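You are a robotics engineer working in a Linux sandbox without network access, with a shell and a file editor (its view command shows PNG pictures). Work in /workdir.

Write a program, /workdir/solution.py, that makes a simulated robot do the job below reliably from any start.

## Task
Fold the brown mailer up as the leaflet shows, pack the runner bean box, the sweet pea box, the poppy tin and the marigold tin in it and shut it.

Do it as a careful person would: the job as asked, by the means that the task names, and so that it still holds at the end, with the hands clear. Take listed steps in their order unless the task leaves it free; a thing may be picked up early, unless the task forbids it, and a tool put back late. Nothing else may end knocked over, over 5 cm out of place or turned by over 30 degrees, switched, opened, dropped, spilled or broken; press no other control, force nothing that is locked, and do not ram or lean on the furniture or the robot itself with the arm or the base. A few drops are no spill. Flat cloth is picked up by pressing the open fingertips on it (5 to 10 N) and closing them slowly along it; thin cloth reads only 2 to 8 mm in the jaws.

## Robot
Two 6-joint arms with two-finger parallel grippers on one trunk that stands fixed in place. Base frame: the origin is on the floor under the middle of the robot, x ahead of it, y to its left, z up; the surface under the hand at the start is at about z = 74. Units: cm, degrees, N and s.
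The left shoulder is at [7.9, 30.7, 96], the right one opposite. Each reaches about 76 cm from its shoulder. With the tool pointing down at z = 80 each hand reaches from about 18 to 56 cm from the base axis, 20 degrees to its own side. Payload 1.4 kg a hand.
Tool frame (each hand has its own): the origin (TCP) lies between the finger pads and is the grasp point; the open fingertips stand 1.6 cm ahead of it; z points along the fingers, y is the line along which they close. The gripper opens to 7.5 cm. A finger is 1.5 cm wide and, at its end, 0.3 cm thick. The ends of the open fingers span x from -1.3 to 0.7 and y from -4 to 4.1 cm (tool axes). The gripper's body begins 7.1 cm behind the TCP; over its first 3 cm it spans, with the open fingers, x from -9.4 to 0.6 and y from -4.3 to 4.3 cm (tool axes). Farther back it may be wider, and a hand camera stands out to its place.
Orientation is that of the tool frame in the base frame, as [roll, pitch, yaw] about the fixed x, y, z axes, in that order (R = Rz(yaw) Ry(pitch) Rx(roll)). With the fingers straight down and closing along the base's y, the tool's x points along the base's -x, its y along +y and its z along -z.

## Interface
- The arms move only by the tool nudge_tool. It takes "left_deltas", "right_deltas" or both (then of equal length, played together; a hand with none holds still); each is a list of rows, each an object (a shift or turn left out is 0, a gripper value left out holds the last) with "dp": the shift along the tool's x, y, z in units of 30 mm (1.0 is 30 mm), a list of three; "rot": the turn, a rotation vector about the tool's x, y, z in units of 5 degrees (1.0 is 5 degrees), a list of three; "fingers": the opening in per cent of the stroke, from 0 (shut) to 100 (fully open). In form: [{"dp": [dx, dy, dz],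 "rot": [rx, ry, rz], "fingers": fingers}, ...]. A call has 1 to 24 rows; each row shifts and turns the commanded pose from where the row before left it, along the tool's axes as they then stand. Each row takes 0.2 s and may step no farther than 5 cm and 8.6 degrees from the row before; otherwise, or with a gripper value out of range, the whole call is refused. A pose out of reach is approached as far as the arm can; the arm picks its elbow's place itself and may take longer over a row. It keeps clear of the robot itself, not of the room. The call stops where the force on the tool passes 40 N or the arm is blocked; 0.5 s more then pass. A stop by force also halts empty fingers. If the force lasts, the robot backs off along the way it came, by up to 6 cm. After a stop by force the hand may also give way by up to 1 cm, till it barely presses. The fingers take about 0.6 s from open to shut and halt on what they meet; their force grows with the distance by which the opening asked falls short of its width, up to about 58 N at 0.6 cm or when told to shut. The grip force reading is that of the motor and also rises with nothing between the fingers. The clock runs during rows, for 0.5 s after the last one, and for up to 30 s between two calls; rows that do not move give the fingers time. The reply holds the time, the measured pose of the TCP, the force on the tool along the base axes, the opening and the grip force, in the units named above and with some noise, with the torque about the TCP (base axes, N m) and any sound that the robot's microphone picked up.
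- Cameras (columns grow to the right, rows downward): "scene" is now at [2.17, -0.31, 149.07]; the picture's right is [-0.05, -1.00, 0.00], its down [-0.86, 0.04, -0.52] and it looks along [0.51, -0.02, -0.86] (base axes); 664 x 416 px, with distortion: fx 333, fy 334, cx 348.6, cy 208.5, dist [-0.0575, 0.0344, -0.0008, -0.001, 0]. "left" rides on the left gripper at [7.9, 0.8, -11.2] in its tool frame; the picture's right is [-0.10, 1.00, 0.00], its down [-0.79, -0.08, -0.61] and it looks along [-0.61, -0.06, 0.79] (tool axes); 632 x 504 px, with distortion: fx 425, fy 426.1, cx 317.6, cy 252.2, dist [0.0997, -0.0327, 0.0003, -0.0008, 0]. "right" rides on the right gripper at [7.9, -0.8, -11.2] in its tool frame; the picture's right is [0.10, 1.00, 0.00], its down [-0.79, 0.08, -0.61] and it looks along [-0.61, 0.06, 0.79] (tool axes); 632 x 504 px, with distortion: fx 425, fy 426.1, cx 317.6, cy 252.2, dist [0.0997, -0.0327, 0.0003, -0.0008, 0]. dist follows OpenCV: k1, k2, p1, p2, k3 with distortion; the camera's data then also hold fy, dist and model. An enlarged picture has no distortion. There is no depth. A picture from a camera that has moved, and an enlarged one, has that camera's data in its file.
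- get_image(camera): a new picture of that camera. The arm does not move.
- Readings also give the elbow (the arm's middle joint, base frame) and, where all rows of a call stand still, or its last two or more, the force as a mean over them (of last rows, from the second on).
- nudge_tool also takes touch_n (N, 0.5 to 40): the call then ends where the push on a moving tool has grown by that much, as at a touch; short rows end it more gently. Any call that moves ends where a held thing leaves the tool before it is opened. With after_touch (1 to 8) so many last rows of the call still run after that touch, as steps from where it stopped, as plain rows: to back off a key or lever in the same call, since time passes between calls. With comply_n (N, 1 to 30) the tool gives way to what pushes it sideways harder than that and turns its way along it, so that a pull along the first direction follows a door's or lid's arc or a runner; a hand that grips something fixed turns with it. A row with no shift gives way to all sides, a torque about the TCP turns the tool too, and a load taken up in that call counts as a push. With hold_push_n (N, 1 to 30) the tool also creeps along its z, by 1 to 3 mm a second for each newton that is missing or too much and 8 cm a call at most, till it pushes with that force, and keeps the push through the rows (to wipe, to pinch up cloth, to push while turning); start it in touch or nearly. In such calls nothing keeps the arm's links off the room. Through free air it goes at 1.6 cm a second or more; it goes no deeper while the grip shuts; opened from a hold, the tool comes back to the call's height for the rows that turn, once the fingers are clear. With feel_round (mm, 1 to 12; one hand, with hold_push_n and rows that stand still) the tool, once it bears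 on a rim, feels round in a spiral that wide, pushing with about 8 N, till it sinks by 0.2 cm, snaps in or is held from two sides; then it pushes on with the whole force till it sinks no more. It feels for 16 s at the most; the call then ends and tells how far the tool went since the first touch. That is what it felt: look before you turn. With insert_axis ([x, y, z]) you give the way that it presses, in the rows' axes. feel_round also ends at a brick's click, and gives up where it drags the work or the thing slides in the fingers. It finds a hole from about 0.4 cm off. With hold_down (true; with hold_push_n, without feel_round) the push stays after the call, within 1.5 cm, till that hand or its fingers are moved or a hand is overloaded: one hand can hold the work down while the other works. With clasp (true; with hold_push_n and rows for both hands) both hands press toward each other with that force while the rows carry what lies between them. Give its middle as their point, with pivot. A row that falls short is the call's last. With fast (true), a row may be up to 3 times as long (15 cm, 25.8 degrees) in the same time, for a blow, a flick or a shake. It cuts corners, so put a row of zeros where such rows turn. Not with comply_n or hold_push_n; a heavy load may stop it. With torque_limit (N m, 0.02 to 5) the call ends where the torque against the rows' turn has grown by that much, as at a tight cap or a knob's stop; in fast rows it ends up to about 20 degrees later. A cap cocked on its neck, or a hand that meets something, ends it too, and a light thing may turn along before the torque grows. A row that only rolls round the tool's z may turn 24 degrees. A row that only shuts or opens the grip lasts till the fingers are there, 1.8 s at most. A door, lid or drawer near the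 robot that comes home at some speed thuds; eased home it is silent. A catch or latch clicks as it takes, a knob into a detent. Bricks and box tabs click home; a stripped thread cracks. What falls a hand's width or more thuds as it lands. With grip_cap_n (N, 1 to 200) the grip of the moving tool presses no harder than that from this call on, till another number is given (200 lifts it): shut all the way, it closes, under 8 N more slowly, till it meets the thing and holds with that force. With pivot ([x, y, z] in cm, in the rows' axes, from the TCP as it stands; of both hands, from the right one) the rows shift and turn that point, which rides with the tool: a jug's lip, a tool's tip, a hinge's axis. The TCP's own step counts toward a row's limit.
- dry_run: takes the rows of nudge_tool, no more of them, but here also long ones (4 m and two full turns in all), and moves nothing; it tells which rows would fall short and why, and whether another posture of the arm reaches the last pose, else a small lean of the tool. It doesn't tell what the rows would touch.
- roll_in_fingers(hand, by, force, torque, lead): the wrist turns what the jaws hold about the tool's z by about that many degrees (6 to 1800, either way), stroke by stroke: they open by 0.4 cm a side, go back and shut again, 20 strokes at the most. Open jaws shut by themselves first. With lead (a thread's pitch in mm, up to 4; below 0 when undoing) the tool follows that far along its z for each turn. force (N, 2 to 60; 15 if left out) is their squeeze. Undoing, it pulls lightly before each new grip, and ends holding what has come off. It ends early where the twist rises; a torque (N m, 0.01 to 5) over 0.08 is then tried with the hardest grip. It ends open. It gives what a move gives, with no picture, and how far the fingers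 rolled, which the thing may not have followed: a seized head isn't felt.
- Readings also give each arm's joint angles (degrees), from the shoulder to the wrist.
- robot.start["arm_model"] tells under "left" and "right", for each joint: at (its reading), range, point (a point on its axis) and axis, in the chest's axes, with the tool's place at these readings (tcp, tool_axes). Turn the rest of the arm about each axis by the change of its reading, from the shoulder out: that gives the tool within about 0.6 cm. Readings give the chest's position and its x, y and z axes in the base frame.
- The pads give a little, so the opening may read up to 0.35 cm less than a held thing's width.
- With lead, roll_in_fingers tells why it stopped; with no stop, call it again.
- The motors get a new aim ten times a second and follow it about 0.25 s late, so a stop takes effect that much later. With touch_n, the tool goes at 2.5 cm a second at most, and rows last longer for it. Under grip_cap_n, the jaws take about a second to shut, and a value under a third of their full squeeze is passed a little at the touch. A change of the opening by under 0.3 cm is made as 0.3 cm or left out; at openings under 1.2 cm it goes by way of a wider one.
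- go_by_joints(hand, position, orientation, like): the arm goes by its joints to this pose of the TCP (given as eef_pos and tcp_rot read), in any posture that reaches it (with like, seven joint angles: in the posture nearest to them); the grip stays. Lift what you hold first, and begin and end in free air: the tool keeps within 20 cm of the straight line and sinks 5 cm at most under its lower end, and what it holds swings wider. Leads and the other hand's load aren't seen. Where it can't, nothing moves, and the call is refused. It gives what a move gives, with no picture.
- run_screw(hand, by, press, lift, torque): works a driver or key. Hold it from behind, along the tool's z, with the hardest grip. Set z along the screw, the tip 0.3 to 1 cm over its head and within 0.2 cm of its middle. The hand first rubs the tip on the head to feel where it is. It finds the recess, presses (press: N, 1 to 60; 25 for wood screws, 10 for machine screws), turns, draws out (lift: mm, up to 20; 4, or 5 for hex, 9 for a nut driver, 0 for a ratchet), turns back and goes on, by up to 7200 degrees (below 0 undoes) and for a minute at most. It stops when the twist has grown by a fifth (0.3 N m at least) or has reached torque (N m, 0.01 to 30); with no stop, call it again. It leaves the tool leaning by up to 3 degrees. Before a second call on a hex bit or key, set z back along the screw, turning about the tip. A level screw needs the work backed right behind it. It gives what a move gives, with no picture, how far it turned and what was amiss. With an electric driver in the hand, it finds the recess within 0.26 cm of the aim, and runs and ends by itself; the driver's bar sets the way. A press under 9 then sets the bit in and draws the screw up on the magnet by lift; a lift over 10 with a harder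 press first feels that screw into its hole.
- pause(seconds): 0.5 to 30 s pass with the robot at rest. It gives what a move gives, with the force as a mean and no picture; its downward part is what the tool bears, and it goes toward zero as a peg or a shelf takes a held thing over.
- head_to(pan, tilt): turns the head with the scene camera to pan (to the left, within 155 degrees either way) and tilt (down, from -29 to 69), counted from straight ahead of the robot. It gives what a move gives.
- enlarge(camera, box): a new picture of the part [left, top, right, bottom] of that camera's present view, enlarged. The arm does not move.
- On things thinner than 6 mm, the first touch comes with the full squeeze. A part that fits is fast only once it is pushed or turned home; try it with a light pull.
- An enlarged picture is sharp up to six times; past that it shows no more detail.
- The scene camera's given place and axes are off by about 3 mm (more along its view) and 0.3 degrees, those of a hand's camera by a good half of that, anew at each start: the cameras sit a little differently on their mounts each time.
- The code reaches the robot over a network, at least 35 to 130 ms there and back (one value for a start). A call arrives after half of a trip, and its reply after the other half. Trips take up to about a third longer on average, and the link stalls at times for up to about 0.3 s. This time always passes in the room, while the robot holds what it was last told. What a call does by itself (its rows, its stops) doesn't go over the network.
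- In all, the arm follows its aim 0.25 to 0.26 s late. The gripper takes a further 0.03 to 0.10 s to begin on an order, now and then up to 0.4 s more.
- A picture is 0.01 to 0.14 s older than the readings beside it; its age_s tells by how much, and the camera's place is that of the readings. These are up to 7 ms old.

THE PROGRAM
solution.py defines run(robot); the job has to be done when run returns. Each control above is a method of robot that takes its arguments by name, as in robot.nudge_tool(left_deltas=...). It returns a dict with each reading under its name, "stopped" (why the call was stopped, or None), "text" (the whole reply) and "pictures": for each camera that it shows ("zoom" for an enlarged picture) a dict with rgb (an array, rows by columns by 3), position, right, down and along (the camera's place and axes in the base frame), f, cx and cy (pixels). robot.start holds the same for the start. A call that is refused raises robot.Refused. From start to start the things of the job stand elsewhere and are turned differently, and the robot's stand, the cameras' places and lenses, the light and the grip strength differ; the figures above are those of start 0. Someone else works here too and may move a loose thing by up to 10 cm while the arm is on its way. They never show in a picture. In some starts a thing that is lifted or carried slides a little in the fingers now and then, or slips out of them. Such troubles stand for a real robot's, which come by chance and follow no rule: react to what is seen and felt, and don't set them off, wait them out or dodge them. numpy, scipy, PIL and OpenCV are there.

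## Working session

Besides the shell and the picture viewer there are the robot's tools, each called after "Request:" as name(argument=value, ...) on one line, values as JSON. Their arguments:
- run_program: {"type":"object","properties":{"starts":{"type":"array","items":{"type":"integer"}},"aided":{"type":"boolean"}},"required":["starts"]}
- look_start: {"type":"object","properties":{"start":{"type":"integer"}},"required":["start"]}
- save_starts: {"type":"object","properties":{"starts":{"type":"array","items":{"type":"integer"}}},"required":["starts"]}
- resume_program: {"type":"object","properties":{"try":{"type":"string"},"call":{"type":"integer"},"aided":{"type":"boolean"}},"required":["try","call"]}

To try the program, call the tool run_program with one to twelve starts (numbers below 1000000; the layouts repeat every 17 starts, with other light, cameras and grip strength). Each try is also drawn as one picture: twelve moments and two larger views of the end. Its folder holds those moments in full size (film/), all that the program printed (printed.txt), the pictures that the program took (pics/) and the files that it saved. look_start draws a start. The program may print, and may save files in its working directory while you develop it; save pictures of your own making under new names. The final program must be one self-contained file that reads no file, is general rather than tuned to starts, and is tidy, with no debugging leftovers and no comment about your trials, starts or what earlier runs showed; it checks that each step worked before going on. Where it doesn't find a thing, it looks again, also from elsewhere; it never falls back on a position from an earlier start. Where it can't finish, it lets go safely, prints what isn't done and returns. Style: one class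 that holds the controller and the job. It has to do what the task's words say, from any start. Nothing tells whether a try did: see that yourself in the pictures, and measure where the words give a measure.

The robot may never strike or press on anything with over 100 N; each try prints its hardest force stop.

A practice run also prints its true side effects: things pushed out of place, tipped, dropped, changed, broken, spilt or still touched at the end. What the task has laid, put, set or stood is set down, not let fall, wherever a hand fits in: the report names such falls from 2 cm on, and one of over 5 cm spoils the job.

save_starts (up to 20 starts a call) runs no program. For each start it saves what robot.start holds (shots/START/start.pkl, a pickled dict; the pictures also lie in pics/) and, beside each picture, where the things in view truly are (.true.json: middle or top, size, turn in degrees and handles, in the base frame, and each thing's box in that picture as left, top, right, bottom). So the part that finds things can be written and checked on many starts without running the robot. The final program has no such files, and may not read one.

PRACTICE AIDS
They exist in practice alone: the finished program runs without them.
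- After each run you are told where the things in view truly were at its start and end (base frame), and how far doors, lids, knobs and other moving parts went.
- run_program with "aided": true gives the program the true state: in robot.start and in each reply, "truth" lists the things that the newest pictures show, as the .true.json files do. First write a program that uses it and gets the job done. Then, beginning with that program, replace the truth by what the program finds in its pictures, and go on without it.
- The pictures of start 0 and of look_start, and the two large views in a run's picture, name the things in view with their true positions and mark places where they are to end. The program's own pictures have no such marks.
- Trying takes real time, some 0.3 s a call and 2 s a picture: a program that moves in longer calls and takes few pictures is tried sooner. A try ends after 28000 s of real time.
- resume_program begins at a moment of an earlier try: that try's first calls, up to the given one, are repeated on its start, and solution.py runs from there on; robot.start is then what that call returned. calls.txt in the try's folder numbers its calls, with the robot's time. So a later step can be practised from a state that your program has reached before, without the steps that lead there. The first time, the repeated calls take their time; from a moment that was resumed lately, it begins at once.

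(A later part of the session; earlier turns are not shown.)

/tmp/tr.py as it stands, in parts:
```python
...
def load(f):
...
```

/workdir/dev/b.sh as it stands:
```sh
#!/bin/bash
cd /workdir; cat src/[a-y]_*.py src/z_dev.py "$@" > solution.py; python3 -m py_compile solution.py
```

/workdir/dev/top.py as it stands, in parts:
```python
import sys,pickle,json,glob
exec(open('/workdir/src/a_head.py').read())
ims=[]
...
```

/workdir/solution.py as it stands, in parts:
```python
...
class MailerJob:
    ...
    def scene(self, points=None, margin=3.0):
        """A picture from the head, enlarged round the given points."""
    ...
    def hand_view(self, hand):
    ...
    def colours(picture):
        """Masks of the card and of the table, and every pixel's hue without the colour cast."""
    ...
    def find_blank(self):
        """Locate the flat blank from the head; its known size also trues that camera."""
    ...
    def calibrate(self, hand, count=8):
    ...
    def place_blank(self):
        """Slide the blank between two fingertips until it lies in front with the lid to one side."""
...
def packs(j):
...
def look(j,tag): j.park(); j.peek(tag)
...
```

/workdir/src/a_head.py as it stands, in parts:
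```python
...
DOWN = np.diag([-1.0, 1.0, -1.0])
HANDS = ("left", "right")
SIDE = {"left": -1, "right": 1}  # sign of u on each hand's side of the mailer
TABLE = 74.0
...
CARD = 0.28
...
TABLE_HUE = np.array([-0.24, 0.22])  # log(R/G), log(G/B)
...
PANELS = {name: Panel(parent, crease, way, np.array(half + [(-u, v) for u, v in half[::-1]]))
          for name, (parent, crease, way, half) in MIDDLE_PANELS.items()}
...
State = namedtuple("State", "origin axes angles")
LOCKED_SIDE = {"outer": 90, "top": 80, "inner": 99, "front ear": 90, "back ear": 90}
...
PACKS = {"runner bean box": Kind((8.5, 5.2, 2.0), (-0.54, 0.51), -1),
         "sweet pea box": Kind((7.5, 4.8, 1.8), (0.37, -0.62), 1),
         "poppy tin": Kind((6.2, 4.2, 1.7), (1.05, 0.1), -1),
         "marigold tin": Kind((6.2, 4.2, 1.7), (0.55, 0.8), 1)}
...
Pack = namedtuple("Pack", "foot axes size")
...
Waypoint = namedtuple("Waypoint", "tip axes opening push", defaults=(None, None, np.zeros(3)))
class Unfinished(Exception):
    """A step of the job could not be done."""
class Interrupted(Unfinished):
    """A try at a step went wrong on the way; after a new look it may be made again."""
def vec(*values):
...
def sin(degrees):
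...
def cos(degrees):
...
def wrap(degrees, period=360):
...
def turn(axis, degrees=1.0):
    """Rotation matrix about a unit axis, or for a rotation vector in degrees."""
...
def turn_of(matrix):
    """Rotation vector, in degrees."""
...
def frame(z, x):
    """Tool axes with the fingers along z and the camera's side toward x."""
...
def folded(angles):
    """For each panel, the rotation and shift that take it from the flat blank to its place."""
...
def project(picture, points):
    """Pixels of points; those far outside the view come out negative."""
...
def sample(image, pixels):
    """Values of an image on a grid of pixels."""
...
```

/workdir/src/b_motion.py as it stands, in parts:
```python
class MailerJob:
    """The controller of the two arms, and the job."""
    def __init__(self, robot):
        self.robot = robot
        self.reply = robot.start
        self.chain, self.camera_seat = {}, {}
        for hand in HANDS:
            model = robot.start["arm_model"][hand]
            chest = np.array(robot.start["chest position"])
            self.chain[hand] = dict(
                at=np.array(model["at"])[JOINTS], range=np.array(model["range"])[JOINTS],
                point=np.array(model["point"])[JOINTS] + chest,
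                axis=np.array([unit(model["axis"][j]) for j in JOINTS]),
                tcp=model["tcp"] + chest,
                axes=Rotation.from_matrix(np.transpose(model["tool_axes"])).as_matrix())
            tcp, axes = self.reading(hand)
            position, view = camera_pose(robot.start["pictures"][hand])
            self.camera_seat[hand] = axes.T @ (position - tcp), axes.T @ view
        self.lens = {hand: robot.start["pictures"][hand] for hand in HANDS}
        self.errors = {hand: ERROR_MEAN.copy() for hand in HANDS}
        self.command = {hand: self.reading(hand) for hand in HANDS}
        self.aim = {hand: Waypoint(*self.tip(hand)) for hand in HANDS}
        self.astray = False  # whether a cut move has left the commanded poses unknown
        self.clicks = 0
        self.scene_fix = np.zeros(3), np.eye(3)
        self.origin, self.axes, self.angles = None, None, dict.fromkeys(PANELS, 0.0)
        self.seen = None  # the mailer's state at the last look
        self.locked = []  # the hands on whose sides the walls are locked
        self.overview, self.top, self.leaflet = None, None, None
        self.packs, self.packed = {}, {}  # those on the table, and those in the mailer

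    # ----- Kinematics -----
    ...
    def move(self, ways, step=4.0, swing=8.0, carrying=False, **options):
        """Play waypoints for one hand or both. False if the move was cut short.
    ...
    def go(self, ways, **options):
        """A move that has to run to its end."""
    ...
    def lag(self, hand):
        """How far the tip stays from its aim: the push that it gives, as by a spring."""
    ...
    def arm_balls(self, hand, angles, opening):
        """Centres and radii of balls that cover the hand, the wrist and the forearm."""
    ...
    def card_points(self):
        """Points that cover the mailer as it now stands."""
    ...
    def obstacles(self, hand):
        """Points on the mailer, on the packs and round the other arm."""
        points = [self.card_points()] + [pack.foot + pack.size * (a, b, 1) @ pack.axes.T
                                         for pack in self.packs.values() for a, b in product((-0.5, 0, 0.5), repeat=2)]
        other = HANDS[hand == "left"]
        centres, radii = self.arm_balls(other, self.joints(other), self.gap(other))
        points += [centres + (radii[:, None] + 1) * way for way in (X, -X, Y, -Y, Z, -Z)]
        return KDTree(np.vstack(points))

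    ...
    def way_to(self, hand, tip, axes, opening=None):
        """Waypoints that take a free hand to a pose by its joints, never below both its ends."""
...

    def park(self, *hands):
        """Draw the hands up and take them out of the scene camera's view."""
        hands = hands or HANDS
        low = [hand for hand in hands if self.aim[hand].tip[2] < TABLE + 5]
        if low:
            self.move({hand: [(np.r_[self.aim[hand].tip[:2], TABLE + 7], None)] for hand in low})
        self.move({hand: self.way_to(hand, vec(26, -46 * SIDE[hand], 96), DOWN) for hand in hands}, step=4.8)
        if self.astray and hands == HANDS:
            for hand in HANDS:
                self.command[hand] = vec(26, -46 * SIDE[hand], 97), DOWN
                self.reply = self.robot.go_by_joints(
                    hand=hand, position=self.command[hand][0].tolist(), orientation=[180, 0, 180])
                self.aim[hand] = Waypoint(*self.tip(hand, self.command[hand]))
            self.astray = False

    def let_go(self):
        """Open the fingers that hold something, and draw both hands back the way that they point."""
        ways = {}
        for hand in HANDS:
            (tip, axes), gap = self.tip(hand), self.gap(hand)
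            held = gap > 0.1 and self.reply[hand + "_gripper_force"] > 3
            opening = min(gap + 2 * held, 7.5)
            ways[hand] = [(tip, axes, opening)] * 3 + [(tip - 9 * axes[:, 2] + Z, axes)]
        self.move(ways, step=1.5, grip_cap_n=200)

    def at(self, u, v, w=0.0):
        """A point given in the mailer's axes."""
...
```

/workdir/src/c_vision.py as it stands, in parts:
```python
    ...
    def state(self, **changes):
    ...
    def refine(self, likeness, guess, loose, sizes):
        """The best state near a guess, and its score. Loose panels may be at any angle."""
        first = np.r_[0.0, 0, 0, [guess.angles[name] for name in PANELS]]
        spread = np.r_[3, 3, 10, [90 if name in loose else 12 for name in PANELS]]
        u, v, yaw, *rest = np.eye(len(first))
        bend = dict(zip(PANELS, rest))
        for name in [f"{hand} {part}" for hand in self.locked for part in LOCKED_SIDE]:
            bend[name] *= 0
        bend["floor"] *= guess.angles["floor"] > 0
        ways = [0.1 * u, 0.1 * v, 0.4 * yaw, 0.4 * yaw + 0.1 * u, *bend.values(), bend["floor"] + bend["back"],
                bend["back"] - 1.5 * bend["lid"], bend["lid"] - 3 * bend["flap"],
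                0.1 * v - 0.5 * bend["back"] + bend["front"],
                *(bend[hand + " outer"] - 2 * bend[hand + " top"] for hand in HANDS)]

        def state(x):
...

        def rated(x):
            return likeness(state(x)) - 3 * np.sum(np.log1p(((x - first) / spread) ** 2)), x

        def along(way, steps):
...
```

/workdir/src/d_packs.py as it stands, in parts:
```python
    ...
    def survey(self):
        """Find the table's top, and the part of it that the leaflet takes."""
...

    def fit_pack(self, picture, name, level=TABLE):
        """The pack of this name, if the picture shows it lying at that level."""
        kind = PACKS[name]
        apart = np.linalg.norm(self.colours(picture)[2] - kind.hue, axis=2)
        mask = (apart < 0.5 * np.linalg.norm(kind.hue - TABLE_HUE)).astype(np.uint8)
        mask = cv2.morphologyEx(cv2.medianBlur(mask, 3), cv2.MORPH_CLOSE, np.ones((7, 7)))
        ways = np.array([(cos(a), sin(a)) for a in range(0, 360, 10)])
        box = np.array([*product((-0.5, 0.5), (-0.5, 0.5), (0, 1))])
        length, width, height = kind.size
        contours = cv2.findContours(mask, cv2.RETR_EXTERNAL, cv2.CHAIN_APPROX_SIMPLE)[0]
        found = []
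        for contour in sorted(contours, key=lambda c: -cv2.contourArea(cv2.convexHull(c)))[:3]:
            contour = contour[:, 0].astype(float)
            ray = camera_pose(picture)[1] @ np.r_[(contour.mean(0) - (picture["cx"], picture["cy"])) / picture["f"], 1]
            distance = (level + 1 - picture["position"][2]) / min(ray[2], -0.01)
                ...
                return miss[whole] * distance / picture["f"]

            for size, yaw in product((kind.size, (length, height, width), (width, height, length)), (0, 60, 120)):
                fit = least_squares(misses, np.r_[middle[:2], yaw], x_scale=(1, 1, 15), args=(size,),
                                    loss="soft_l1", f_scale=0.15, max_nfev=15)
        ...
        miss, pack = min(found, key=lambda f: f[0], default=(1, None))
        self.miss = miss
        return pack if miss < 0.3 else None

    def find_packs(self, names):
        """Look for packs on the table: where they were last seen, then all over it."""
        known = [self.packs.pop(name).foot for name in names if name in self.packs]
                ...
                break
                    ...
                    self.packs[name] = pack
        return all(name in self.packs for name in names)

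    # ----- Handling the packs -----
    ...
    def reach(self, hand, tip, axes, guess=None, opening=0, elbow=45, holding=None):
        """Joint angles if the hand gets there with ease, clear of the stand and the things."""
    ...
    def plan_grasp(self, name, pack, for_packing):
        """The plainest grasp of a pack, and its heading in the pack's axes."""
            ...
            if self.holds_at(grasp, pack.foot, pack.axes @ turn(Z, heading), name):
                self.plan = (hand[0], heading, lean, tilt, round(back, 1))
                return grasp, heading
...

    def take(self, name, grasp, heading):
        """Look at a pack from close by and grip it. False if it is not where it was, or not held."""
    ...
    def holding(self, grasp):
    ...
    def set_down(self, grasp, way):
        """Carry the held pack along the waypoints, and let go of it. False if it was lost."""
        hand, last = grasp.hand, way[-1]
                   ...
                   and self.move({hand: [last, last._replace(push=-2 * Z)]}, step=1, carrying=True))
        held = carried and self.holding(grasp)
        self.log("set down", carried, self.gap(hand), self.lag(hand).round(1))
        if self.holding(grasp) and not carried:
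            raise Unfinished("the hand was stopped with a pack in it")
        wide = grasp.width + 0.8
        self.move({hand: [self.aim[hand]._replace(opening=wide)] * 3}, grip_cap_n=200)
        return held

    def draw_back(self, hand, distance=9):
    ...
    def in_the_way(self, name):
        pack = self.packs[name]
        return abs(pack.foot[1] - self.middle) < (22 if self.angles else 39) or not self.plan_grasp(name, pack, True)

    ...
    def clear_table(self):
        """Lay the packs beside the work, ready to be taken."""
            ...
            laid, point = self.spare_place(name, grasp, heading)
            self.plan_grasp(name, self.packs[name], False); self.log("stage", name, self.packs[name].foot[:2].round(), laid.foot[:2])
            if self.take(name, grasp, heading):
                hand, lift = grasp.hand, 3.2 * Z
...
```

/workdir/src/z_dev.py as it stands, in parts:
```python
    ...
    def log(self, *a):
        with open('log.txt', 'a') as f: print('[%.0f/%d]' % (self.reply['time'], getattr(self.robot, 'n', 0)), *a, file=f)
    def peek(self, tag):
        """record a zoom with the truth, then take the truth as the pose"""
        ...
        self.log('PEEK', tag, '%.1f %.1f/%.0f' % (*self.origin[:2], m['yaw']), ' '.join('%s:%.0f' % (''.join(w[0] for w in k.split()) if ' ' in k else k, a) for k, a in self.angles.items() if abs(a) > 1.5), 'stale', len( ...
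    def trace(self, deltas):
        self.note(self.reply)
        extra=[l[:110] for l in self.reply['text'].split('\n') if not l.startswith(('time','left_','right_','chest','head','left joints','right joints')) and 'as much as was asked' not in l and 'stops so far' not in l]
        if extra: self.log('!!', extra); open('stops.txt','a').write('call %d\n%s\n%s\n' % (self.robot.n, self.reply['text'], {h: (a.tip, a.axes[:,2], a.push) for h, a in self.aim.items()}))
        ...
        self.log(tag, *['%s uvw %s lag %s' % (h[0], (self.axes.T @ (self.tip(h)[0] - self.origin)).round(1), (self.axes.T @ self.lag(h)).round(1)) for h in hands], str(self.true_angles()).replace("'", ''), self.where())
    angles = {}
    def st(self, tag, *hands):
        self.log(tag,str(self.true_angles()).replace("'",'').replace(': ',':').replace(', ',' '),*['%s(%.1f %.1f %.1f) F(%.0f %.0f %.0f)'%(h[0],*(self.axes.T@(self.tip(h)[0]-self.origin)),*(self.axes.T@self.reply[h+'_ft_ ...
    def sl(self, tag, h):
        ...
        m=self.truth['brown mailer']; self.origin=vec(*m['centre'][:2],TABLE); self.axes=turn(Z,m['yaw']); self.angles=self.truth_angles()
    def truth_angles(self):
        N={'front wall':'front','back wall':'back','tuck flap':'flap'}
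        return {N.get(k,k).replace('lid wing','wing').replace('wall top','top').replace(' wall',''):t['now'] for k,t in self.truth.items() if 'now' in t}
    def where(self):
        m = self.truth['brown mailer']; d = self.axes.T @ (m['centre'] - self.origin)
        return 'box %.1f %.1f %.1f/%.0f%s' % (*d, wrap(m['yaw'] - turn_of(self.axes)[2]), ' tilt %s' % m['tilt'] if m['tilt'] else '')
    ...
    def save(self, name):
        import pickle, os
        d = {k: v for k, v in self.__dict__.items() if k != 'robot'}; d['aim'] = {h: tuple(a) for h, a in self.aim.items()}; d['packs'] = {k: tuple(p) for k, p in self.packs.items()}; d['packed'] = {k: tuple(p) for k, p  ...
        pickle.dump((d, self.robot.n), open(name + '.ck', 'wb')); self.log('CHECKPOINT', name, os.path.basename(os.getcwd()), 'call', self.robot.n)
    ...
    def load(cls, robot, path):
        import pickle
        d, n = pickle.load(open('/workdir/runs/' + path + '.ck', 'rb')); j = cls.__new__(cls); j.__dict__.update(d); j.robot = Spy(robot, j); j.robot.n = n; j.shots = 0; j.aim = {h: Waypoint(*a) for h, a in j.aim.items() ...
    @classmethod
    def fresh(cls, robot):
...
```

```bash
cd /workdir && cat > src/f_fold.py <<'E'

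    # ----- Folding: the front and back walls -----

    def tool(self, toward_u, toward_v, camera_side=(0, -1)):
        """Tool axes with the fingers down, but tilted by these angles toward +u and +v."""
        slope = np.tan(np.radians([toward_u, toward_v]))
        return self.axes @ frame(np.r_[slope, -1], vec(*camera_side, 0))

    def on(self, panel, u, v, angles, axes=None, opening=None, press=0.0, shove=0.0, off=0.4):
        """A waypoint on a panel's outer face, at the place that is (u, v) in the flat blank.

        The panel is pressed the way that it folds, and shoved toward its crease.
        """
        rotation, shift = folded({**self.angles, "floor": 0, **angles})[panel]
        push = rotation @ np.r_[-shove * vec(*PANELS[panel].way), press]
        return Waypoint(self.at(*(rotation @ vec(u, v, -off) + shift)), axes, opening, self.axes @ push)

    @staticmethod
    def by_pad(point, outward):
        """The same waypoint for the pad of one open finger: the one on the outward side."""
        across = point.axes[:, 1] * np.sign(point.axes[:, 1] @ outward)
        return point._replace(tip=point.tip - across * point.opening / 2)

    def pinning(self, u, v, axes, force):
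        """Waypoints that come down on flat card and pin it to the table."""
        return [(self.at(u, v, 1.6), axes, 0), (self.at(u, v, 0.5), axes, 0, -force * Z)]

    def lift_edge(self, hand, edge, angles, shove):
        """Swing flat card up by the friction of a pad on its edge; anew and harder if it slips off."""
        for shove in shove + np.arange(4):
            self.go({hand: [edge(5, 1.2), edge(0, 1, -3)]})
            self.go({hand: [edge(0, 0, -4, shove), edge(0, 0, -2, shove), edge(0, 0, -2, shove)]}, step=1)
            self.go({hand: [edge(a, 0, min(a / 4, 2.5), shove) for a in angles]}, step=1)
            give = self.tip(hand, self.command[hand])[0] - self.aim[hand].tip
            self.st("lift %d lag %.2f" % (shove, self.lag(hand) @ give / (give @ give)), hand)
            if self.lag(hand) @ give < 0.55 * give @ give:
                return self.go({hand: [edge(0.7 * angles[-1], shove=0.4 * shove), edge(0.45 * angles[-1], 0.3),
                                       edge(0.45 * angles[-1], 3)]}, step=1.5)
            self.go({hand: [edge(angles[-1], 2)]})
        raise Interrupted("the card slipped off the finger")

    def raise_walls(self):
        """With the lid to one side: crease the front and back walls so that they stay up."""
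        rear, fore = HANDS if self.axes[1, 1] > 0 else HANDS[::-1]
        near = -np.sign(self.axes[0, 0])
        u = 3 * near * (1 if self.origin[0] > 35.5 else -1)

        def lean(angle):
            return frame(vec(0, -near * sin(angle), -cos(angle)), -X)

        def swung(angle, radius):
            return self.at(u, 5.65 + radius * cos(angle), radius * sin(angle))

        def edge(angle, beyond=0.0, lift=0.0, shove=0.0):
            push = self.axes @ turn(X, -angle) @ vec(0, shove, lift)
            point = Waypoint(swung(180 - angle, 17.1 + beyond), self.tool(0, 5, (near, 0)), 7.5, push)
            return self.by_pad(point, -self.axes[:, 1])

        def front(angle, press=0.0, shove=0.0, off=0.4):
            return self.on("front", u, -10.15, {"front": angle}, lean(54 + angle / 12), 0, press, shove, off)

        def back(angle, press=0.0, off=0.4):
            return self.on("back", u, 11.4, {"back": angle}, lean(-56), 0, press, off=off)

        rest = max(self.angles["back"], 6)
        if self.angles["front"] < 14:
            # A little fold in the back crease leaves both ends of the blank off the table.
            self.go({rear: self.way_to(rear, self.at(u, 7.5, 8), lean(-50), 0) + self.pinning(u, 7.5, lean(-50), 18),
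                     fore: self.way_to(fore, *edge(25, 3)[:3])})
            self.lift_edge(fore, edge, (3, 8, 16, 26, 35), 12)
            self.st("rocked")
            to_floor = [(self.at(u, 7.5, 0.5), None), (self.at(u, 7, 3), lean(-34)), (self.at(u, 0, 3), None)]
        else:
            self.go({rear: self.way_to(rear, self.at(u, 1, 9), lean(-34), 0),
                     fore: self.way_to(fore, self.at(u, -17, 9), lean(8), 0)})
            to_floor = [(self.at(u, 0, 3), None)]
        # The shut fingers slide under the front wall and fold it over.
        self.go({fore: [(self.at(u, -16, 7), lean(8), 0), (self.at(u, -15, 3), lean(54)), (self.at(u, -13, 0.65), None)]})
        self.st("ramp", fore)
        self.go({fore: [(self.at(u, -9.6, 0.65), None)]}, step=1.2)
        self.go({rear: to_floor})
        self.go({rear: [(self.at(u, 0, 0.5), None, 0, -18 * Z)]}, step=1)
        self.go({fore: [front(a, 6.5) for a in (15, 30, 50, 70, 90, 110, 125, 138)]}, step=1.5)
        self.go({fore: [front(144, 9), front(145, 12, 5)]})
        self.st("front over", fore)
        if self.tip(fore)[0][2] < TABLE + 1.1:
            raise Interrupted("the front wall was missed")
        # The folded front wall pins the mailer while the other hand goes round behind the lid.
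        low = max(rest - 12, 0)
        self.go({rear: [(self.at(u, 0.3, 0.5), None), (self.at(u, 3, 6), None), (swung(rest + 12, 25.5), None),
                        (swung(low + 7, 25), lean(-56)), (swung(low + 1.5, 23.7), None)]})
        self.st("ramp", rear)
        self.go({rear: [(swung(low + 1.8, 21), None), (swung(low + 3, 20), None)]}, step=1.2)
        self.go({rear: [(swung(a, radius), lean(-tilt)) for a, radius, tilt in (
            (10, 20, 58), (20, 19.8, 64), (30, 19.5, 68), (40, 18.5, 68), (50, 16, 68), (58, 13, 66), (67, 10, 62),
            (78, 7, 58)) if a > low] + [back(a, 5.5) for a in (100, 120, 132, 142)]}, step=2)
        self.st("back over", rear, fore)
        self.go({fore: [front(145, 11, 3)], rear: [back(146, 8)]})
        for _ in range(2):
            self.robot.pause(seconds=22)
        self.st("pressed", rear, fore)
        self.go({fore: [front(140, 8, 4)], rear: [back(a, off=0.5) for a in (135, 110, 85, 55)]
                 + [(self.at(u, 17, 5), lean(-50))]}, step=1.5)
        self.go({fore: [front(a, off=0.5) for a in (135, 110, 80, 55)] + [(self.at(u, -14, 6), lean(40))]}, step=2)
        self.angles.update(floor=0, front=86, back=83)

    def carry_plan(self, origin, yaw):
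        """The hand and the waypoints that take the mailer by its front wall farthest toward a pose."""
        spin = wrap(yaw - turn_of(self.axes)[2])
        wall, _ = folded(self.angles)["front"]
        card, plans = KDTree(self.card_points()), []
        for hand, u, side, lean in product(HANDS, (-6, -3, 3, 6), (1, -1), (-25, 0, 25)):
            if (self.chain[hand]["point"][0] - self.origin) @ self.axes[:, 1] > -5:
                continue
            axes = self.axes @ wall @ turn(Z, lean) @ frame(Y, side * X)
            tip = self.on("front", u, -8.6, {}, off=0).tip
            way, angles = [], self.reach(hand, tip - 3 * axes[:, 2], axes)
            for part in np.linspace(0, 1, 9):
                swing, place = turn(Z, part * spin), self.origin + part * (origin - self.origin)
                pose = place + swing @ (tip - self.origin), swing @ axes
                if angles is None or (angles := self.reach(hand, *pose, angles)) is None:
                    break
                centres, radii = (balls[-9:] for balls in self.arm_balls(hand, angles, 0))
                if np.min(card.query(self.origin + (centres - place) @ swing)[0] - radii) < 1.2:
                    break
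                way.append(Waypoint(*pose))
                cost = abs(u) + abs(lean) / 5 + way[0].tip[1] * SIDE[hand] - 50 * len(way)
                plans.append((cost, hand, way[:], place, swing @ self.axes))
        if not plans:
            raise Unfinished("the front wall is out of reach")
        return min(plans, key=lambda plan: plan[0])[1:]

    def facing_place(self):
        """Where the mailer is to stand while its front wall faces the robot."""
        x = min(max(40.3, self.top[:, 0].min() + 8), self.leaflet[:, 0].min() - 17.5)
        return vec(x, self.middle, TABLE)

    def is_facing(self, slack=1.0):
        return (np.linalg.norm(self.origin - self.facing_place()) < 2 * slack
                and abs(wrap(turn_of(self.axes)[2] + 90)) < 6 * slack)

    def carry(self):
        """Take the mailer by its front wall and turn it to face the robot, as far as one grip goes."""
        hand, way, origin, axes = self.carry_plan(self.facing_place(), -90)
        first, last = way[0], way[-1]
        self.log("carry", hand, len(way))
        self.go({hand: self.way_to(hand, first.tip - 7 * first.axes[:, 2], first.axes, 4) + [first]})
        self.go({hand: [(None, None, 0)]}, grip_cap_n=20)
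        self.go({hand: [(point.tip + 0.4 * Z, point.axes) for point in way] + [last]}, step=2, swing=5)
        self.origin, self.axes = origin, axes
        self.go({hand: [(None, None, 3), (None, None, 3), (last.tip - 7 * last.axes[:, 2], None)]},
                grip_cap_n=200)

    # ----- Folding: the ears and the sides -----

    def pin_floor(self, hand, u, force=16):
        """Reach into the mailer and pin its floor."""
        axes = self.tool(-30 * SIDE[hand], 27)
        self.go({hand: self.way_to(hand, self.at(u, -0.7, 1.6) - 10 * axes[:, 2], axes, 0)
                 + self.pinning(u, -0.7, axes, force)})

    def unpin(self, hand):
        tip, axes = self.aim[hand][:2]
        self.go({hand: [(tip, axes), (tip - 12 * axes[:, 2], axes)]})

    def ears_out(self, hand):
        return [ear for ear in ("back", "front") if self.angles[f"{hand} {ear} ear"] < 87]

    def fold_ears(self, hand):
        """Bend the ears of one side well past square, so that they stay turned in."""
        side, other = SIDE[hand], OTHER[hand]
        # The ear's angle, and how far the hand leans out, leans to the robot and is rolled there.
        leans = {"back": ([0, 60, 90, 145], [50, 45, 40, 25], [0, 15, 28, 38], [0, 0, 0, 0]),
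                 "front": ([0, 60, 90, 145], [15, 30, 35, 38], [22, 16, 10, 0], [2.4, 0.9, 0.3, 0])}
        self.pin_floor(other, -2 * side)
        for ear in self.ears_out(hand):
            name, (stages, out, back, aside) = f"{hand} {ear} ear", leans[ear]
            v, most, outside = (7.8, 157, 19) if ear == "back" else (-7.8, 144, 13.8)

            def behind(angle, press=0.0, u=13.8):
                axes = self.tool(-side * np.interp(angle, stages, out), np.interp(angle, stages, back),
                                 (side * np.interp(angle, stages, aside), -1))
                return self.on(name, side * u, v, {name: angle}, axes, 0, press)

            start = self.angles[name] - (18 if self.angles[name] < 20 else 30)
            first = behind(start, u=outside)
            self.go({hand: self.way_to(hand, first.tip + 8 * Z, first.axes, 0) + [first, behind(start)]})
            self.angles[name] = 95
            self.go({hand: [behind(a, min(a / 10, 2.3)) for a in (0, 25, 50, 75, 100, 120, 140, most) if a > start]},
                    step=1.5)
            self.robot.pause(seconds=14)
            self.st(name, hand)
            self.go({hand: [behind(a) for a in (135, 115, 95, 65)]}, step=1)
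            self.go({hand: [(self.at(side * 16, np.sign(v) * 3, 7), None)]})
        self.unpin(other)

    def square_walls(self, hand):
        """Nudge the back and front walls upright, from where folding the ears has left them."""
        side = SIDE[hand]

        def back(angle, press=0.0, u=8.3):
            return self.on("back", side * u, 9.4, {"back": angle}, self.tool(-62 * side, -6), 0, press, off=0.9)

        def front(angle, press=0.0):
            return self.on("front", side * 4, -9.6, {"front": angle}, self.tool(-25 * side, 25, (side, -1)), 0, press)

        self.go({hand: self.way_to(hand, self.at(side * 19, 3, 7), back(0).axes, 0) + [back(50, u=16), back(50)]})
        self.go({hand: [back(70), back(92, 3.5)]}, step=1)
        self.go({hand: [back(90), back(70)]}, step=0.5)
        self.go({hand: [back(65, u=16), (self.at(side * 17, -4, 9), front(0).axes), (front(45).tip + 7 * Z, None),
                        front(45)]})
        self.go({hand: [front(70), front(91, 2)]}, step=1)
        self.go({hand: [front(70)]}, step=0.6)
        self.go({hand: [(front(55).tip + 8 * Z, None)]})
        self.angles.update(front=85, back=85)
        self.st("square")

    def bend(self, hand):
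        """How far a side's inner wall is bent from its outer wall."""
        return self.angles[hand + " top"] + self.angles[hand + " inner"]

    def on_inner(self, hand, outer, bend, u, *more, **named):
        """A waypoint on a side's inner wall, with the outer wall up and the two bent so far."""
        angles = {f"{hand} outer": outer, f"{hand} top": bend / 2, f"{hand} inner": bend / 2}
        return self.on(f"{hand} inner", SIDE[hand] * u, 0, angles, *more, **named)

    def curl_side(self, hand):
        """Bend the end of a side's flat strip up a little, and slide the shut fingers under it."""
        side = SIDE[hand]

        def edge(bend, beyond=0.0, lift=0.0, shove=0.0):
            point = self.on_inner(hand, 0, bend, 22.1 + beyond, self.tool(-12 * side, 3), 2.8, lift, shove, off=0.14)
            return self.by_pad(point, side * self.axes[:, 0])

        self.go({hand: self.way_to(hand, *edge(50, 4)[:3])})
        self.lift_edge(hand, edge, (5, 12, 25, 40, 54, 66), 8)
        self.go({hand: [(self.at(side * 25, 0, 6), None), (self.at(side * 25, 0, 6), self.tool(-54 * side, 10), 0),
                        (self.at(side * 23.6, 0, 0.75), None)]})
        self.st("ramp", hand)
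        self.go({hand: [(self.at(side * 21.3, 0, 0.75), None), (self.at(side * 20.1, 0, 1.1), None)]}, step=0.8)

    def roll_side(self, hand):
        """Stand a side's outer wall up against the ears, and turn its inner wall in over them."""
        side, outer, bend = SIDE[hand], self.angles[hand + " outer"], max(self.bend(hand), 35)

        def behind(outer, bend, lean, opening, press=0.0, u=19.8, off=0.2):
            point = self.on_inner(hand, outer, bend, u, self.tool(-side * lean, 22), opening, press, off=off)
            return self.by_pad(point, -side * self.axes[:, 0])

        rise = [(a, bend, lean, opening) for a, lean, opening in (
            (0, 48, 0), (15, 45, 1.5), (40, 38, 5), (65, 33, 7.5), (90, 30, 7.5)) if a > outer - 15]
        if outer < 15:
            self.curl_side(hand)
        else:
            self.go({hand: self.way_to(hand, *behind(outer, bend, *rise[0][2:], off=2.5)[:3])})
        self.go({hand: [behind(*stage, 2) for stage in rise]}, step=0.8)
        self.st("up", hand)
        self.go({OTHER[hand]: [self.aim[OTHER[hand]]._replace(push=-13 * Z)],
                 hand: [behind(90, *stage) for stage in (
                     (60, 30, 7.5, 4), (90, 22, 7.5, 3.5, 20.3), (115, 14, 7, 3.5, 20.6)) if stage[0] > bend - 25]},
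                step=1)
        self.st("over", hand)

    def lock_side(self, hand):
        """Roll a side's wall over, pinch it flat and push its two tabs home in the floor."""
        side, upright = SIDE[hand], self.tool(0, 22)
        inward = -side * self.axes[:, 0]
        self.pin_floor(OTHER[hand], side, 22)
        if self.angles[hand + " outer"] > 80 and self.bend(hand) > 125:
            self.go({hand: self.way_to(hand, self.at(side * 8, -3, 10), upright, 6)})
        else:
            if not self.locked and min(self.angles["front"], self.angles["back"]) < 84:
                self.square_walls(hand)
            self.roll_side(hand)
        self.angles.update({f"{hand} {part}": angle for part, angle in LOCKED_SIDE.items()})
        for gap, w, down in ((4.6, 2.8, 2), (3.2, 1.6, 4), (2.3, 1.1, 4)):
            self.go({hand: [(self.at(side * (10.2 - gap / 2), 0, w), upright, gap, 2 * inward - down * Z)]}, step=0.6)
            self.sl("gap %.1f" % gap, hand)
        pinch = Waypoint(self.at(side * 9.6, 0, 1.8), upright, 0, 2 * inward)
        for _ in range(3):
            # The hard pinch brings the tabs over their slots, and the light one lets them sink in.
            for cap in (200, 4, 10):
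                self.go({hand: [pinch] * 3}, step=0.3, grip_cap_n=cap)
            self.sl("pinched", hand)
            if not 0.6 < self.gap(hand) < 1.6:
                raise Interrupted("the side wall is not between the fingers")
            for down in (9, 14, 19):
                if self.clicks < 2 and self.tip(hand)[0][2] > TABLE + 0.8:
                    self.go({hand: [pinch._replace(push=pinch.push - down * Z)]})
                    self.sl("  down %d" % down, hand)
            if self.clicks >= 2:
                break
            self.go({hand: [pinch._replace(opening=1.5, tip=pinch.tip + 0.5 * Z)] * 2})
        self.go({hand: [pinch, pinch._replace(opening=3), pinch._replace(opening=3)]}, grip_cap_n=200)
        self.go({hand: [(self.at(side * 9.5, -3, 10), None)]})
        self.unpin(OTHER[hand])
E
cat > src/h_lid.py <<'E'

    # ----- Shutting -----

    def astride(self, hand, panel, u, v, angles, lean, opening, back=0.0):
        """A waypoint with a finger on each face of the flap or a wing, from its outer corner."""
        rotation, _ = folded({**self.angles, **angles})[panel]
        axes = self.axes @ rotation @ turn(Z, -SIDE[hand] * lean) @ frame(-Y, SIDE[hand] * X)
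        point = self.on(panel, SIDE[hand] * u, v, angles, axes, opening, off=0)
        return point._replace(tip=point.tip - back * axes[:, 2])

    def crease_flap(self):
        """One hand holds a side wall while the other bends the tuck flap in."""
        def flap(lid, angle, opening=0, back=0.0):
            return self.astride("right", "flap", 4, 24.3, {"lid": lid, "flap": angle}, 45, opening, back)

        lid, angle = self.angles["lid"], self.angles["flap"]
        axes = self.tool(0, 26)
        wall = self.at(-9.75, -1.5, 3)
        self.go({"left": self.way_to("left", wall + 6 * Z, axes, 3.5) + [(wall, axes)],
                 "right": self.way_to("right", *flap(lid, angle, 5, 6)[:3]) + [flap(lid, angle, 5)]})
        self.go({"left": [(None, None, 0)], "right": [(None, None, 0)]})
        self.st("gripped %.2f %.2f" % (self.gap("left"), self.gap("right")), *HANDS)
        self.angles["flap"] = 45
        self.go({"right": [flap(-a / 8, a) for a in range(15, 91, 15) if a > angle]}, swing=6)
        self.st("twisted", *HANDS)
        self.robot.pause(seconds=14)
        self.go({"right": [flap(-4, 75), flap(0, 55), flap(0, 52, 3), flap(0, 52, 3, 8)],
                 "left": [(None, None, 0)] * 2 + [(None, None, 3.5), (wall + 6 * Z, axes)]}, swing=6)

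    def crease_wings(self):
        """While one hand holds the lid by a wing, the other bends its wing in and pinches it flat."""
        def wing(hand, angle, opening=0, back=0.0):
            return self.astride(hand, f"{hand} wing", 11.7, 17.5, {f"{hand} wing": angle}, 60, opening, back)

        def lid(hand, u, opening, push=0.0):
            point = self.astride(hand, "lid", u, 17, {}, 63, opening)
            ahead = self.axes @ folded(self.angles)["lid"][0][:, 2]
            return point._replace(tip=point.tip + max(opening / 2 - 0.6, 0.2) * ahead,
                                  push=-push * SIDE[hand] * self.axes[:, 0])

        def pinch(hands):
            self.go({hand: [lid(hand, *stage) for stage in (
                (12.5, 4.1), (10.2, 4.1, 2), (9, 4, 3), (7.5, 3.6, 4), (5.8, 2.8, 2), (5.6, 1.1), (5.6, 1.1))]
                for hand in hands}, step=0.8)
            self.st("wing pinched %.2f" % self.gap(hands[0]), *HANDS)

        flat = {hand: self.angles[hand + " wing"] for hand in HANDS if self.angles[hand + " wing"] < 58}
        self.go({hand: self.way_to(hand, *wing(hand, flat[hand], 5, 4.5)[:3])
                 + [wing(hand, flat[hand], 5), wing(hand, flat[hand])] if hand in flat
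                 else self.way_to(hand, *lid(hand, 14.5, 4.1)[:3]) for hand in HANDS})
        self.angles.update({hand + " wing": 95 for hand in HANDS})
        if len(flat) < 2:
            pinch([hand for hand in HANDS if hand not in flat])
        for hand, first in flat.items():
            self.go({hand: [wing(hand, angle) for angle in range(15, 121, 15) if angle > first]}, swing=7.6)
            self.st("twisted", *HANDS)
            self.robot.pause(seconds=10)
            self.go({hand: [wing(hand, angle) for angle in (105, 90, 75, 62)]}, swing=7.6)
            self.go({hand: [wing(hand, 62, 3), wing(hand, 62, 3, 5), lid(hand, 14.5, 4.1), lid(hand, 12.5, 4.1)]})
            self.st("wing free", hand)
            pinch([hand])
        self.robot.pause(seconds=12)
        self.go({hand: [lid(hand, u, 3.2) for u in (5.6, 9, 13)] for hand in HANDS}, step=1.5)

    def tuck(self):
        """One hand stands behind the back wall; the other swings the lid down by its flap."""
        ahead = self.axes[:, 1]

        def flap(lid, angle, press=0.0, opening=5.5, off=0.25):
            point = self.on("flap", 0, 25.9, {"lid": lid, "flap": angle}, self.tool(18, 30, (-1, 0)), opening, press,
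                            off=off)
            return self.by_pad(point, -ahead)

        def top(lid, press, opening=7):
            point = self.on("lid", 0, 19.5, {"lid": lid}, self.tool(18, 8, (-1, 0)), opening, press, off=0.3)
            return self.by_pad(point, ahead)

        def stop(push=0.0, u=0.5, v=6.7):
            return Waypoint(self.at(u, v, 2.5), self.tool(-58, -7), 0, -push * ahead)

        start, bent = self.angles["lid"], self.angles["flap"]
        self.go({"right": self.way_to("right", stop(u=15, v=6).tip + 6 * Z, stop().axes, 0)
                 + [stop(u=10, v=7.7), stop(v=7.7), stop()],
                 "left": self.way_to("left", *flap(start, bent, off=4)[:3]) + [flap(start, bent, off=1)]})
        self.angles.update(lid=91, flap=88)
        for lid, angle, press, push in ((10, 62, 2, 0), (30, 72, 2.5, 0), (46, 80, 3.5, 1), (53, 98, 6, 3),
                                        (57, 114, 7, 5), (68, 112, 7, 5)):
            if lid > start - 8:
                self.go({"left": [flap(lid, angle, press)], "right": [stop(push)]}, step=1.2)
                self.st("lid %d %d" % (lid, angle), *HANDS)
        self.go({"left": [flap(68, 110, 7, 3.3)]}, step=1)
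        self.go({"left": [top(71, 2, 4.5), top(73, 2)], "right": [stop()]}, step=1)
        self.st("taken", *HANDS)
        self.go({"left": [top(90, force) for force in (3, 8, 14, 18)]}, step=1)
        self.st("pressed", "left")
        self.go({"left": [top(90, 0), top(50, 0)], "right": [stop(v=7.7), stop(u=10, v=7.7)]}, step=1.5)
E
cat > src/i_job.py <<'E'

    # ----- The job -----

    def repeat(self, action, done, *outcomes, tries=4):
        """Act and look until the mailer is as wanted. Outcomes are what a failed try may leave."""
        for _ in range(tries):
            if done():
                return
            try:
                action()
            except Interrupted as trouble:
                print(f"Looking again: {trouble}.")
                self.log("INTERRUPTED", trouble)
                self.let_go()
            self.look(*outcomes)
        if not done():
            raise Unfinished("the card does not stay as it should")

    def prepare(self):
        """Find the table and the blank, and calibrate both arms on the blank."""
        self.move({hand: [(None, None, 0)] for hand in HANDS})
        self.park()
        for pan, tilt in ((0, 62), (12, 58), (-12, 58), (0, 67)):
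            self.robot.head_to(pan=pan, tilt=tilt)
            try:
                self.survey()
                self.find_blank()
                break
            except Unfinished as trouble:
                print(f"Looking again: {trouble}.")
        else:
            raise Unfinished("the flat mailer was not found")
        for hand in HANDS:
            self.calibrate(hand)

    def face_robot(self):
        if not self.is_facing(2):
            self.repeat(self.carry, self.is_facing, tries=6)

    def do_walls(self):
        self.place_blank()
        self.repeat(self.raise_walls, lambda: min(self.angles["front"], self.angles["back"]) > 72,
                    dict(front=84, back=14, floor=12), dict(front=20, back=6, floor=6), dict(front=84, back=40))
        self.repeat(self.carry, self.is_facing, tries=6)

    def do_ears(self):
        for hand in HANDS[::-1]:
            self.face_robot()
            self.repeat(lambda: self.fold_ears(hand), lambda: not self.ears_out(hand), dict(front=78, back=66))

    def do_side(self, hand):
        def parts(*angles):
            return {f"{hand} {part}": angle for part, angle in zip(LOCKED_SIDE, angles)}

        def done():
            return self.clicks >= 2 and self.angles[hand + " outer"] > 82 and self.bend(hand) > 150

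        def act():
            if self.ears_out(hand) and self.angles[hand + " outer"] < 15:
                return self.fold_ears(hand)
            self.lock_side(hand)

        self.face_robot()
        self.clicks = 0
        self.repeat(act, done, parts(0, 2, 14), parts(48, 15, 25), parts(50, 50, 50), tries=5)
        self.angles.update(parts(*LOCKED_SIDE.values()))
        self.seen = self.state()
        self.locked.append(hand)

    def do_creases(self):
        self.repeat(self.crease_flap, lambda: self.angles["flap"] > 28)
        self.repeat(self.crease_wings, lambda: min(self.angles[hand + " wing"] for hand in HANDS) > 84)

    def do_lid(self):
        self.repeat(self.tuck, lambda: self.angles["lid"] + self.angles["back"] > 176, dict(lid=42, flap=68))

    def steps(self):
        return {"finding the mailer": self.prepare,
                "laying the seed packs aside": self.clear_table,
                "raising the front and back walls": self.do_walls,
                "folding the ears in": self.do_ears,
                "locking the right side": lambda: self.do_side("right"),
                "locking the left side": lambda: self.do_side("left"),
                "packing the seeds": self.pack,
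                "bending the flap and the wings in": self.do_creases,
                "shutting the lid": self.do_lid}

    def work(self):
        steps = self.steps()
        for k, step in enumerate(steps.values()):
            try:
                step()
            except (Unfinished, self.robot.Refused) as trouble:
                print(f"Stopped, as {trouble}. Not done: {'; '.join(list(steps)[k:])}.")
                self.let_go()
                self.park()
                return
        print("The mailer is folded, packed and shut.")
E
cat > src/g_pack.py <<'E'

    # ----- Packing -----

    def spot_for(self, name):
        """How a pack is to lie in the mailer: on its own side, on top of what is there already."""
        kind = PACKS[name]
        level = max([CARD] + [height for other, height in self.packed.items() if PACKS[other].side == kind.side])
        return Pack(self.at(3.3 * kind.side, 0.3, level), self.axes @ turn(Z, 90), vec(*kind.size))

    def put_in(self, name, spot):
        """Carry a pack from the table over the mailer's rim, and set it down inside."""
        grasp, heading = self.plan_grasp(name, self.packs[name], True)
        hand = grasp.hand
        if self.take(name, grasp, heading):
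            point = Waypoint(spot.foot + spot.axes @ grasp.tip, spot.axes @ grasp.axes)
            beside = self.at(18 * SIDE[hand], -1, 3.5)
            over = np.r_[point.tip[:2], TABLE + 8]
            del self.packs[name]
            self.move({hand: [(self.aim[hand].tip + 3.2 * Z, None)]}, step=1.5, carrying=True)
            self.set_down(grasp, self.way_to(hand, beside, point.axes) + [
                (np.r_[beside[:2], over[2]], None), (over, None), (point.tip + 1.5 * Z, None), point])
            self.move({hand: [(np.r_[self.aim[hand].tip[:2], over[2]], None)]}, step=1.5)
        self.move({hand: [(None, None, 7.5)] * 2}, grip_cap_n=200)
        self.draw_back(hand, 6)

    def height_inside(self, name, spot):
        """How high a pack stands in the mailer, or None if it is not seen in there."""
        picture = self.scene([self.at(0, 0, 3)], 12)
        for level in (spot.foot[2], TABLE + CARD):
            seen = self.fit_pack(picture, name, level)
            self.dev_inside(name, seen, spot)
            if seen and np.all(np.abs((seen.foot - self.origin) @ self.axes)[:2] < (8, 4.5)):
                return level - TABLE + seen.size[2]
        opening = self.origin + np.dstack(np.meshgrid(np.arange(-9, 9, 0.25), np.arange(-5.3, 5.3, 0.25), 6)) @ self.axes.T
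        shown = sample(self.pack_mask(picture, name), project(picture, opening)).sum() / 16
        return spot.foot[2] - TABLE + spot.size[2] if shown > 3 else None

    def pack(self):
        for name in PACKS:
            for _ in range(5):
                self.clear_table()
                spot = self.spot_for(name)
                self.put_in(name, spot)
                self.look()
                if height := self.height_inside(name, spot):
                    self.packed[name] = height
                    self.packs.pop(name, None)
                    break
            else:
                raise Unfinished(f"the {name} would not go in")
E
python3 - <<'E'
s=open('src/a_head.py').read()
s=s.replace('''SIDE = {"left"''','''OTHER = {"left": "right", "right": "left"}
SIDE = {"left"''')
open('src/a_head.py','w').write(s)
s=open('src/b_motion.py').read()
s=s.replace('other = HANDS[hand == "left"]','other = OTHER[hand]')
s=s.replace('''        self.packs, self.packed = {}, {}  # those on the table, and those in the mailer
''','''        self.middle = 0.0  # y of the place where the work is done
        self.packs = {}  # those on the table
        self.packed = {}  # those in the mailer, and how high their tops are
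''')
a=s.index('    def park(self'); b=s.index('    def let_go(')
s=s[:a]+'''    def park(self):
        """Draw the hands up and take them out of the scene camera's view."""
        places = {hand: vec(26, -46 * SIDE[hand], 96) for hand in HANDS}
        for _ in range(3):
            ways = {hand: [(np.r_[aim.tip[:2], TABLE + 7], None)]
                    for hand, aim in self.aim.items() if aim.tip[2] < TABLE + 5}
            if ways:
                self.move(ways)
            ways = {hand: self.way_to(hand, place, DOWN) for hand, place in places.items()
                    if np.linalg.norm(self.aim[hand].tip - place) > 2}
            if not ways or self.move(ways, step=4.8):
                break
            self.let_go()
        for hand in HANDS if self.astray else ():
            self.command[hand] = places[hand] + Z, DOWN
            self.reply = self.robot.go_by_joints(
                hand=hand, position=self.command[hand][0].tolist(), orientation=[180, 0, 180])
            self.aim[hand] = Waypoint(*self.tip(hand, self.command[hand]))
        self.astray = False

'''+s[b:]
open('src/b_motion.py','w').write(s)
s=open('src/d_packs.py').read()
s=s.replace('''    def fit_pack(self, picture, name, level=TABLE):
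        """The pack of this name, if the picture shows it lying at that level."""
        kind = PACKS[name]
        apart = np.linalg.norm(self.colours(picture)[2] - kind.hue, axis=2)
        mask = (apart < 0.5 * np.linalg.norm(kind.hue - TABLE_HUE)).astype(np.uint8)
        mask = cv2.morphologyEx(cv2.medianBlur(mask, 3), cv2.MORPH_CLOSE, np.ones((7, 7)))
''','''    def pack_mask(self, picture, name):
        apart = np.linalg.norm(self.colours(picture)[2] - PACKS[name].hue, axis=2)
        mask = (apart < 0.5 * np.linalg.norm(PACKS[name].hue - TABLE_HUE)).astype(np.uint8)
        return cv2.morphologyEx(cv2.medianBlur(mask, 3), cv2.MORPH_CLOSE, np.ones((7, 7)))

    def fit_pack(self, picture, name, level=TABLE):
        """The pack of this name, if the picture shows it lying at that level."""
        kind, mask = PACKS[name], self.pack_mask(picture, name)
''')
s=s.replace("        self.miss = miss\n","        self.dev_set(miss=miss)\n").replace("self.plan = (hand[0], heading, lean, tilt, round(back, 1))","self.dev_set(plan=(hand[0], heading, lean, tilt, round(back, 1)))")
s=s.replace('''            self.plan_grasp(name, self.packs[name], False); self.log("stage", name, self.packs[name].foot[:2].round(), laid.foot[:2])
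''','''            self.log("stage", name, self.packs[name].foot[:2].round(), laid.foot[:2])
''')
s=s.replace("(22 if self.angles else 39)","(22 if self.locked else 39)")
a=s.index('        if self.holding(grasp) and not carried:'); b=s.index('        wide = grasp.width')
s=s[:a]+'''        if self.holding(grasp) and not carried:
            tip = self.aim[hand].tip
            self.move({hand: [(np.r_[tip[:2], TABLE + grasp.tip[2]], None)]}, step=1, carrying=True, touch_n=15)
'''+s[b:]
s=s.replace('''        held = carried and self.holding(grasp)
''','').replace("        return held\n","").replace('''Carry the held pack along the waypoints, and let go of it. False if it was lost.''','''Carry the held pack along the waypoints and let go of it; if stopped, lower it where it is.''')
s=s.replace('''        return all(name in self.packs for name in names)
''','''        for hand, x, y in product(HANDS, (30, 44), (42, 22, 2)):
            missing = [name for name in names if name not in self.packs]
            if missing:
                self.log("lookout", missing)
                self.move({hand: self.way_to(hand, vec(x, -y * SIDE[hand], 102), turn(Y, -35) @ DOWN, 7.5)})
                for picture, name in product((self.hand_view(hand), self.scene()), missing):
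                    if name not in self.packs and (pack := self.fit_pack(picture, name)):
                        self.packs[name] = pack
                self.park()
        return all(name in self.packs for name in names)
''').replace("where they were last seen, then all over it.","where they were last seen, all over it, and with the hands' cameras.")
open('src/d_packs.py','w').write(s)

s=open('src/z_dev.py').read()
a=s.index('    def peek(self'); b=s.index('    def trace(self')
s=s[:a]+'''    def dev_set(self, **k): self.__dict__.update(k)
    def dev_route(self, hand, spread, best, least, ends):
        if least > 3: self.log('route', hand, round(spread), len(best), round(least, 1), np.round(ends, 1))
    def dev_inside(self, name, seen, spot):
        t = (self.truth or {}).get(name)
        self.log('in', name, '%.2f' % self.miss, seen and (self.axes.T @ (seen.foot - spot.foot)).round(1), *(['true', (self.axes.T @ (t['centre'] - spot.foot)).round(1), t['yaw'], t['tilt']] if t else []))
    def dev_look(self, picture, guesses, loose, found, misfit):
        import pickle
        ab = lambda k: ''.join(w[0] for w in k.split()) if ' ' in k else k
        self.shots += 1; d = dict(pic=picture, guesses=[tuple(g) for g in guesses], found=tuple(found), top=self.top, leaflet=self.leaflet, locked=list(self.locked)); err = ''
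        if 'brown mailer' in (self.truth or {}):
            m = self.truth['brown mailer']; n = self.robot.n; A = self.truth_angles(n); d.update(truth=m, angles=A)
            e = found.axes.T @ (found.origin - m['centre'])
            err = '| err %.1f %.1f/%.0f ' % (*e[:2], wrap(turn_of(found.axes)[2] - m['yaw'])) + ' '.join('%s:%.0f' % (ab(k), a) for k, a in A.items() if abs(a - found.angles[k]) > 5) + (' tilt %s' % m['tilt'] if m['tilt'] else '')
        pickle.dump(d, open('view%02d.pkl' % self.shots, 'wb'))
        skip = [h + ' ' + p for h in self.locked for p in LOCKED_SIDE]
        self.log('LOOK%d' % self.shots, '%.1f %.1f/%.0f' % (*found.origin[:2], turn_of(found.axes)[2]), ' '.join('%s:%.0f' % (ab(k), a) for k, a in found.angles.items() if abs(a) > 5 and k not in skip), 'mis %.3f' % misfit, err)
'''+s[b:]
s=s.replace('''    def truth_angles(self):''','''    def truth_angles(self, since=0):''').replace("for k,t in self.truth.items() if 'now' in t}\n    def where","for k,t in self.truth.items() if 'now' in t and t['when'] >= since}\n    def where")
s=s.replace("""        m = self.truth['brown mailer']; d = self.axes.T @""","""        if 'brown mailer' not in self.truth: return ''
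        m = self.truth['brown mailer']; d = self.axes.T @""")
s=s.replace("; d['packed'] = {k: tuple(p) for k, p in self.packed.items()}","; d['seen'] = tuple(self.seen)").replace("; j.packed = {k: Pack(*p) for k, p in d.get('packed', {}).items()}","; j.seen = State(*d['seen']) if 'seen' in d else None")
s=s.replace("    angles = {}\n","").replace("j.shots = 0; ","")
s=s.replace("'stops so far' not in l]","'stops so far' not in l and 'heard: click' not in l]")
open('src/z_dev.py','w').write(s)
E
cat > dev/x1.py <<'E'
STAGES='prep clear walls ears side1 side2 pack crease shut'.split()
def lean(toward,deg,x): return frame(-Z*cos(deg)+toward*sin(deg),x)
def uvw(j,h): return j.axes.T@(j.tip(h)[0]-j.origin)
def guarded(f):
    def run(robot):
        import traceback
        try: f(robot)
        except Exception as e:
            open('log.txt','a').write(traceback.format_exc()); print('FAILED',repr(e))
        cv2.imwrite('end.png',robot.enlarge(camera='scene',box=[170,60,520,330])['pictures']['zoom']['rgb'][:,:,::-1])
    return run
def chain(j,after=None,until=None):
    S=dict(zip(STAGES,j.steps().values()))
    for n in STAGES[STAGES.index(after)+1 if after else 0:STAGES.index(until)+1 if until else None]:
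        S[n](); j.save(n)
E
cat > dev/e35.py <<'E'
@guarded
def run(robot):
    chain(MailerJob.fresh(robot))
E
dev/b.sh dev/x1.py dev/e35.py && python3 -m pyflakes solution.py 2>/dev/null | head; cat > /tmp/a.py <<'E'
exec(open('/tmp/tr.py').read())
for f in ['05_ears','06_side1','13_wings','14_shut']:
    d=load('/workdir/runs/073_start1/look%s.pkl'%f); j=ck('073_start1/ears'); j.truth={}; j.locked=[]
    j.origin,j.axes=d['origin']+vec(3,-4,0)*(f=='06_side1'),d['axes']; j.angles={**dict.fromkeys(PANELS,0.),**d['angles']}
    j.seen=State(*d['prior'][:2],{**dict.fromkeys(PANELS,0.),**d['prior'][2]}); j.park=lambda:0; j.scene=lambda *a:d['pic']; j.log=print
    t=time.time(); j.look(); print(time.time()-t)
E
cd /tmp && python3 /tmp/a.py
```

```text
LOOK6 40.9 6.0/-91 front:80 back:68 lfe:102 lbe:100 lt:6 rfe:96 rbe:95 mis 0.000 
1.1811840534210205
LOOK6 41.0 5.7/-90 front:87 back:88 lfe:102 lbe:100 rfe:97 rbe:94 ro:88 rt:34 ri:-32 mis 0.000 
2.095921277999878
LOOK6 41.6 6.6/-91 front:90 back:90 flap:40 lfe:96 lbe:96 lw:101 lo:91 lt:80 li:99 rfe:82 rbe:97 rw:99 ro:89 rt:83 ri:99 mis 0.000 
1.442868947982788
LOOK6 41.8 6.6/-93 front:87 back:91 lid:93 flap:84 lfe:96 lbe:96 lw:98 lo:90 lt:83 li:102 rfe:82 rbe:98 rw:98 ro:90 rt:80 ri:101 mis 0.000 
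1.4330558776855469
```

```bash
cd /workdir && python3 - <<'E'
s=open('src/c_vision.py').read()
s=s.replace('''        def rated(x):
''','''        def rated(x):
            x = np.maximum(x, least)
''').replace('''        u, v, yaw, *rest = np.eye(len(first))
''','''        least = np.r_[[-np.inf] * 3, [-35 if re.search("ear|wing|lid|flap", name) else 0 for name in PANELS]]
        u, v, yaw, *rest = np.eye(len(first))
''')
open('src/c_vision.py','w').write(s)
s=open('src/i_job.py').read()
s=s.replace(''' and self.angles[hand + " outer"] > 82 and self.bend(hand) > 150''',''' and self.angles[hand + " outer"] > 80''')
open('src/i_job.py','w').write(s)
s=open('src/f_fold.py').read()
s=s.replace(''' > 80 and self.bend(hand) > 125:''',''' > 80:''')
open('src/f_fold.py','w').write(s)
E
dev/b.sh dev/x1.py dev/e35.py
```

```text
(no output)
```

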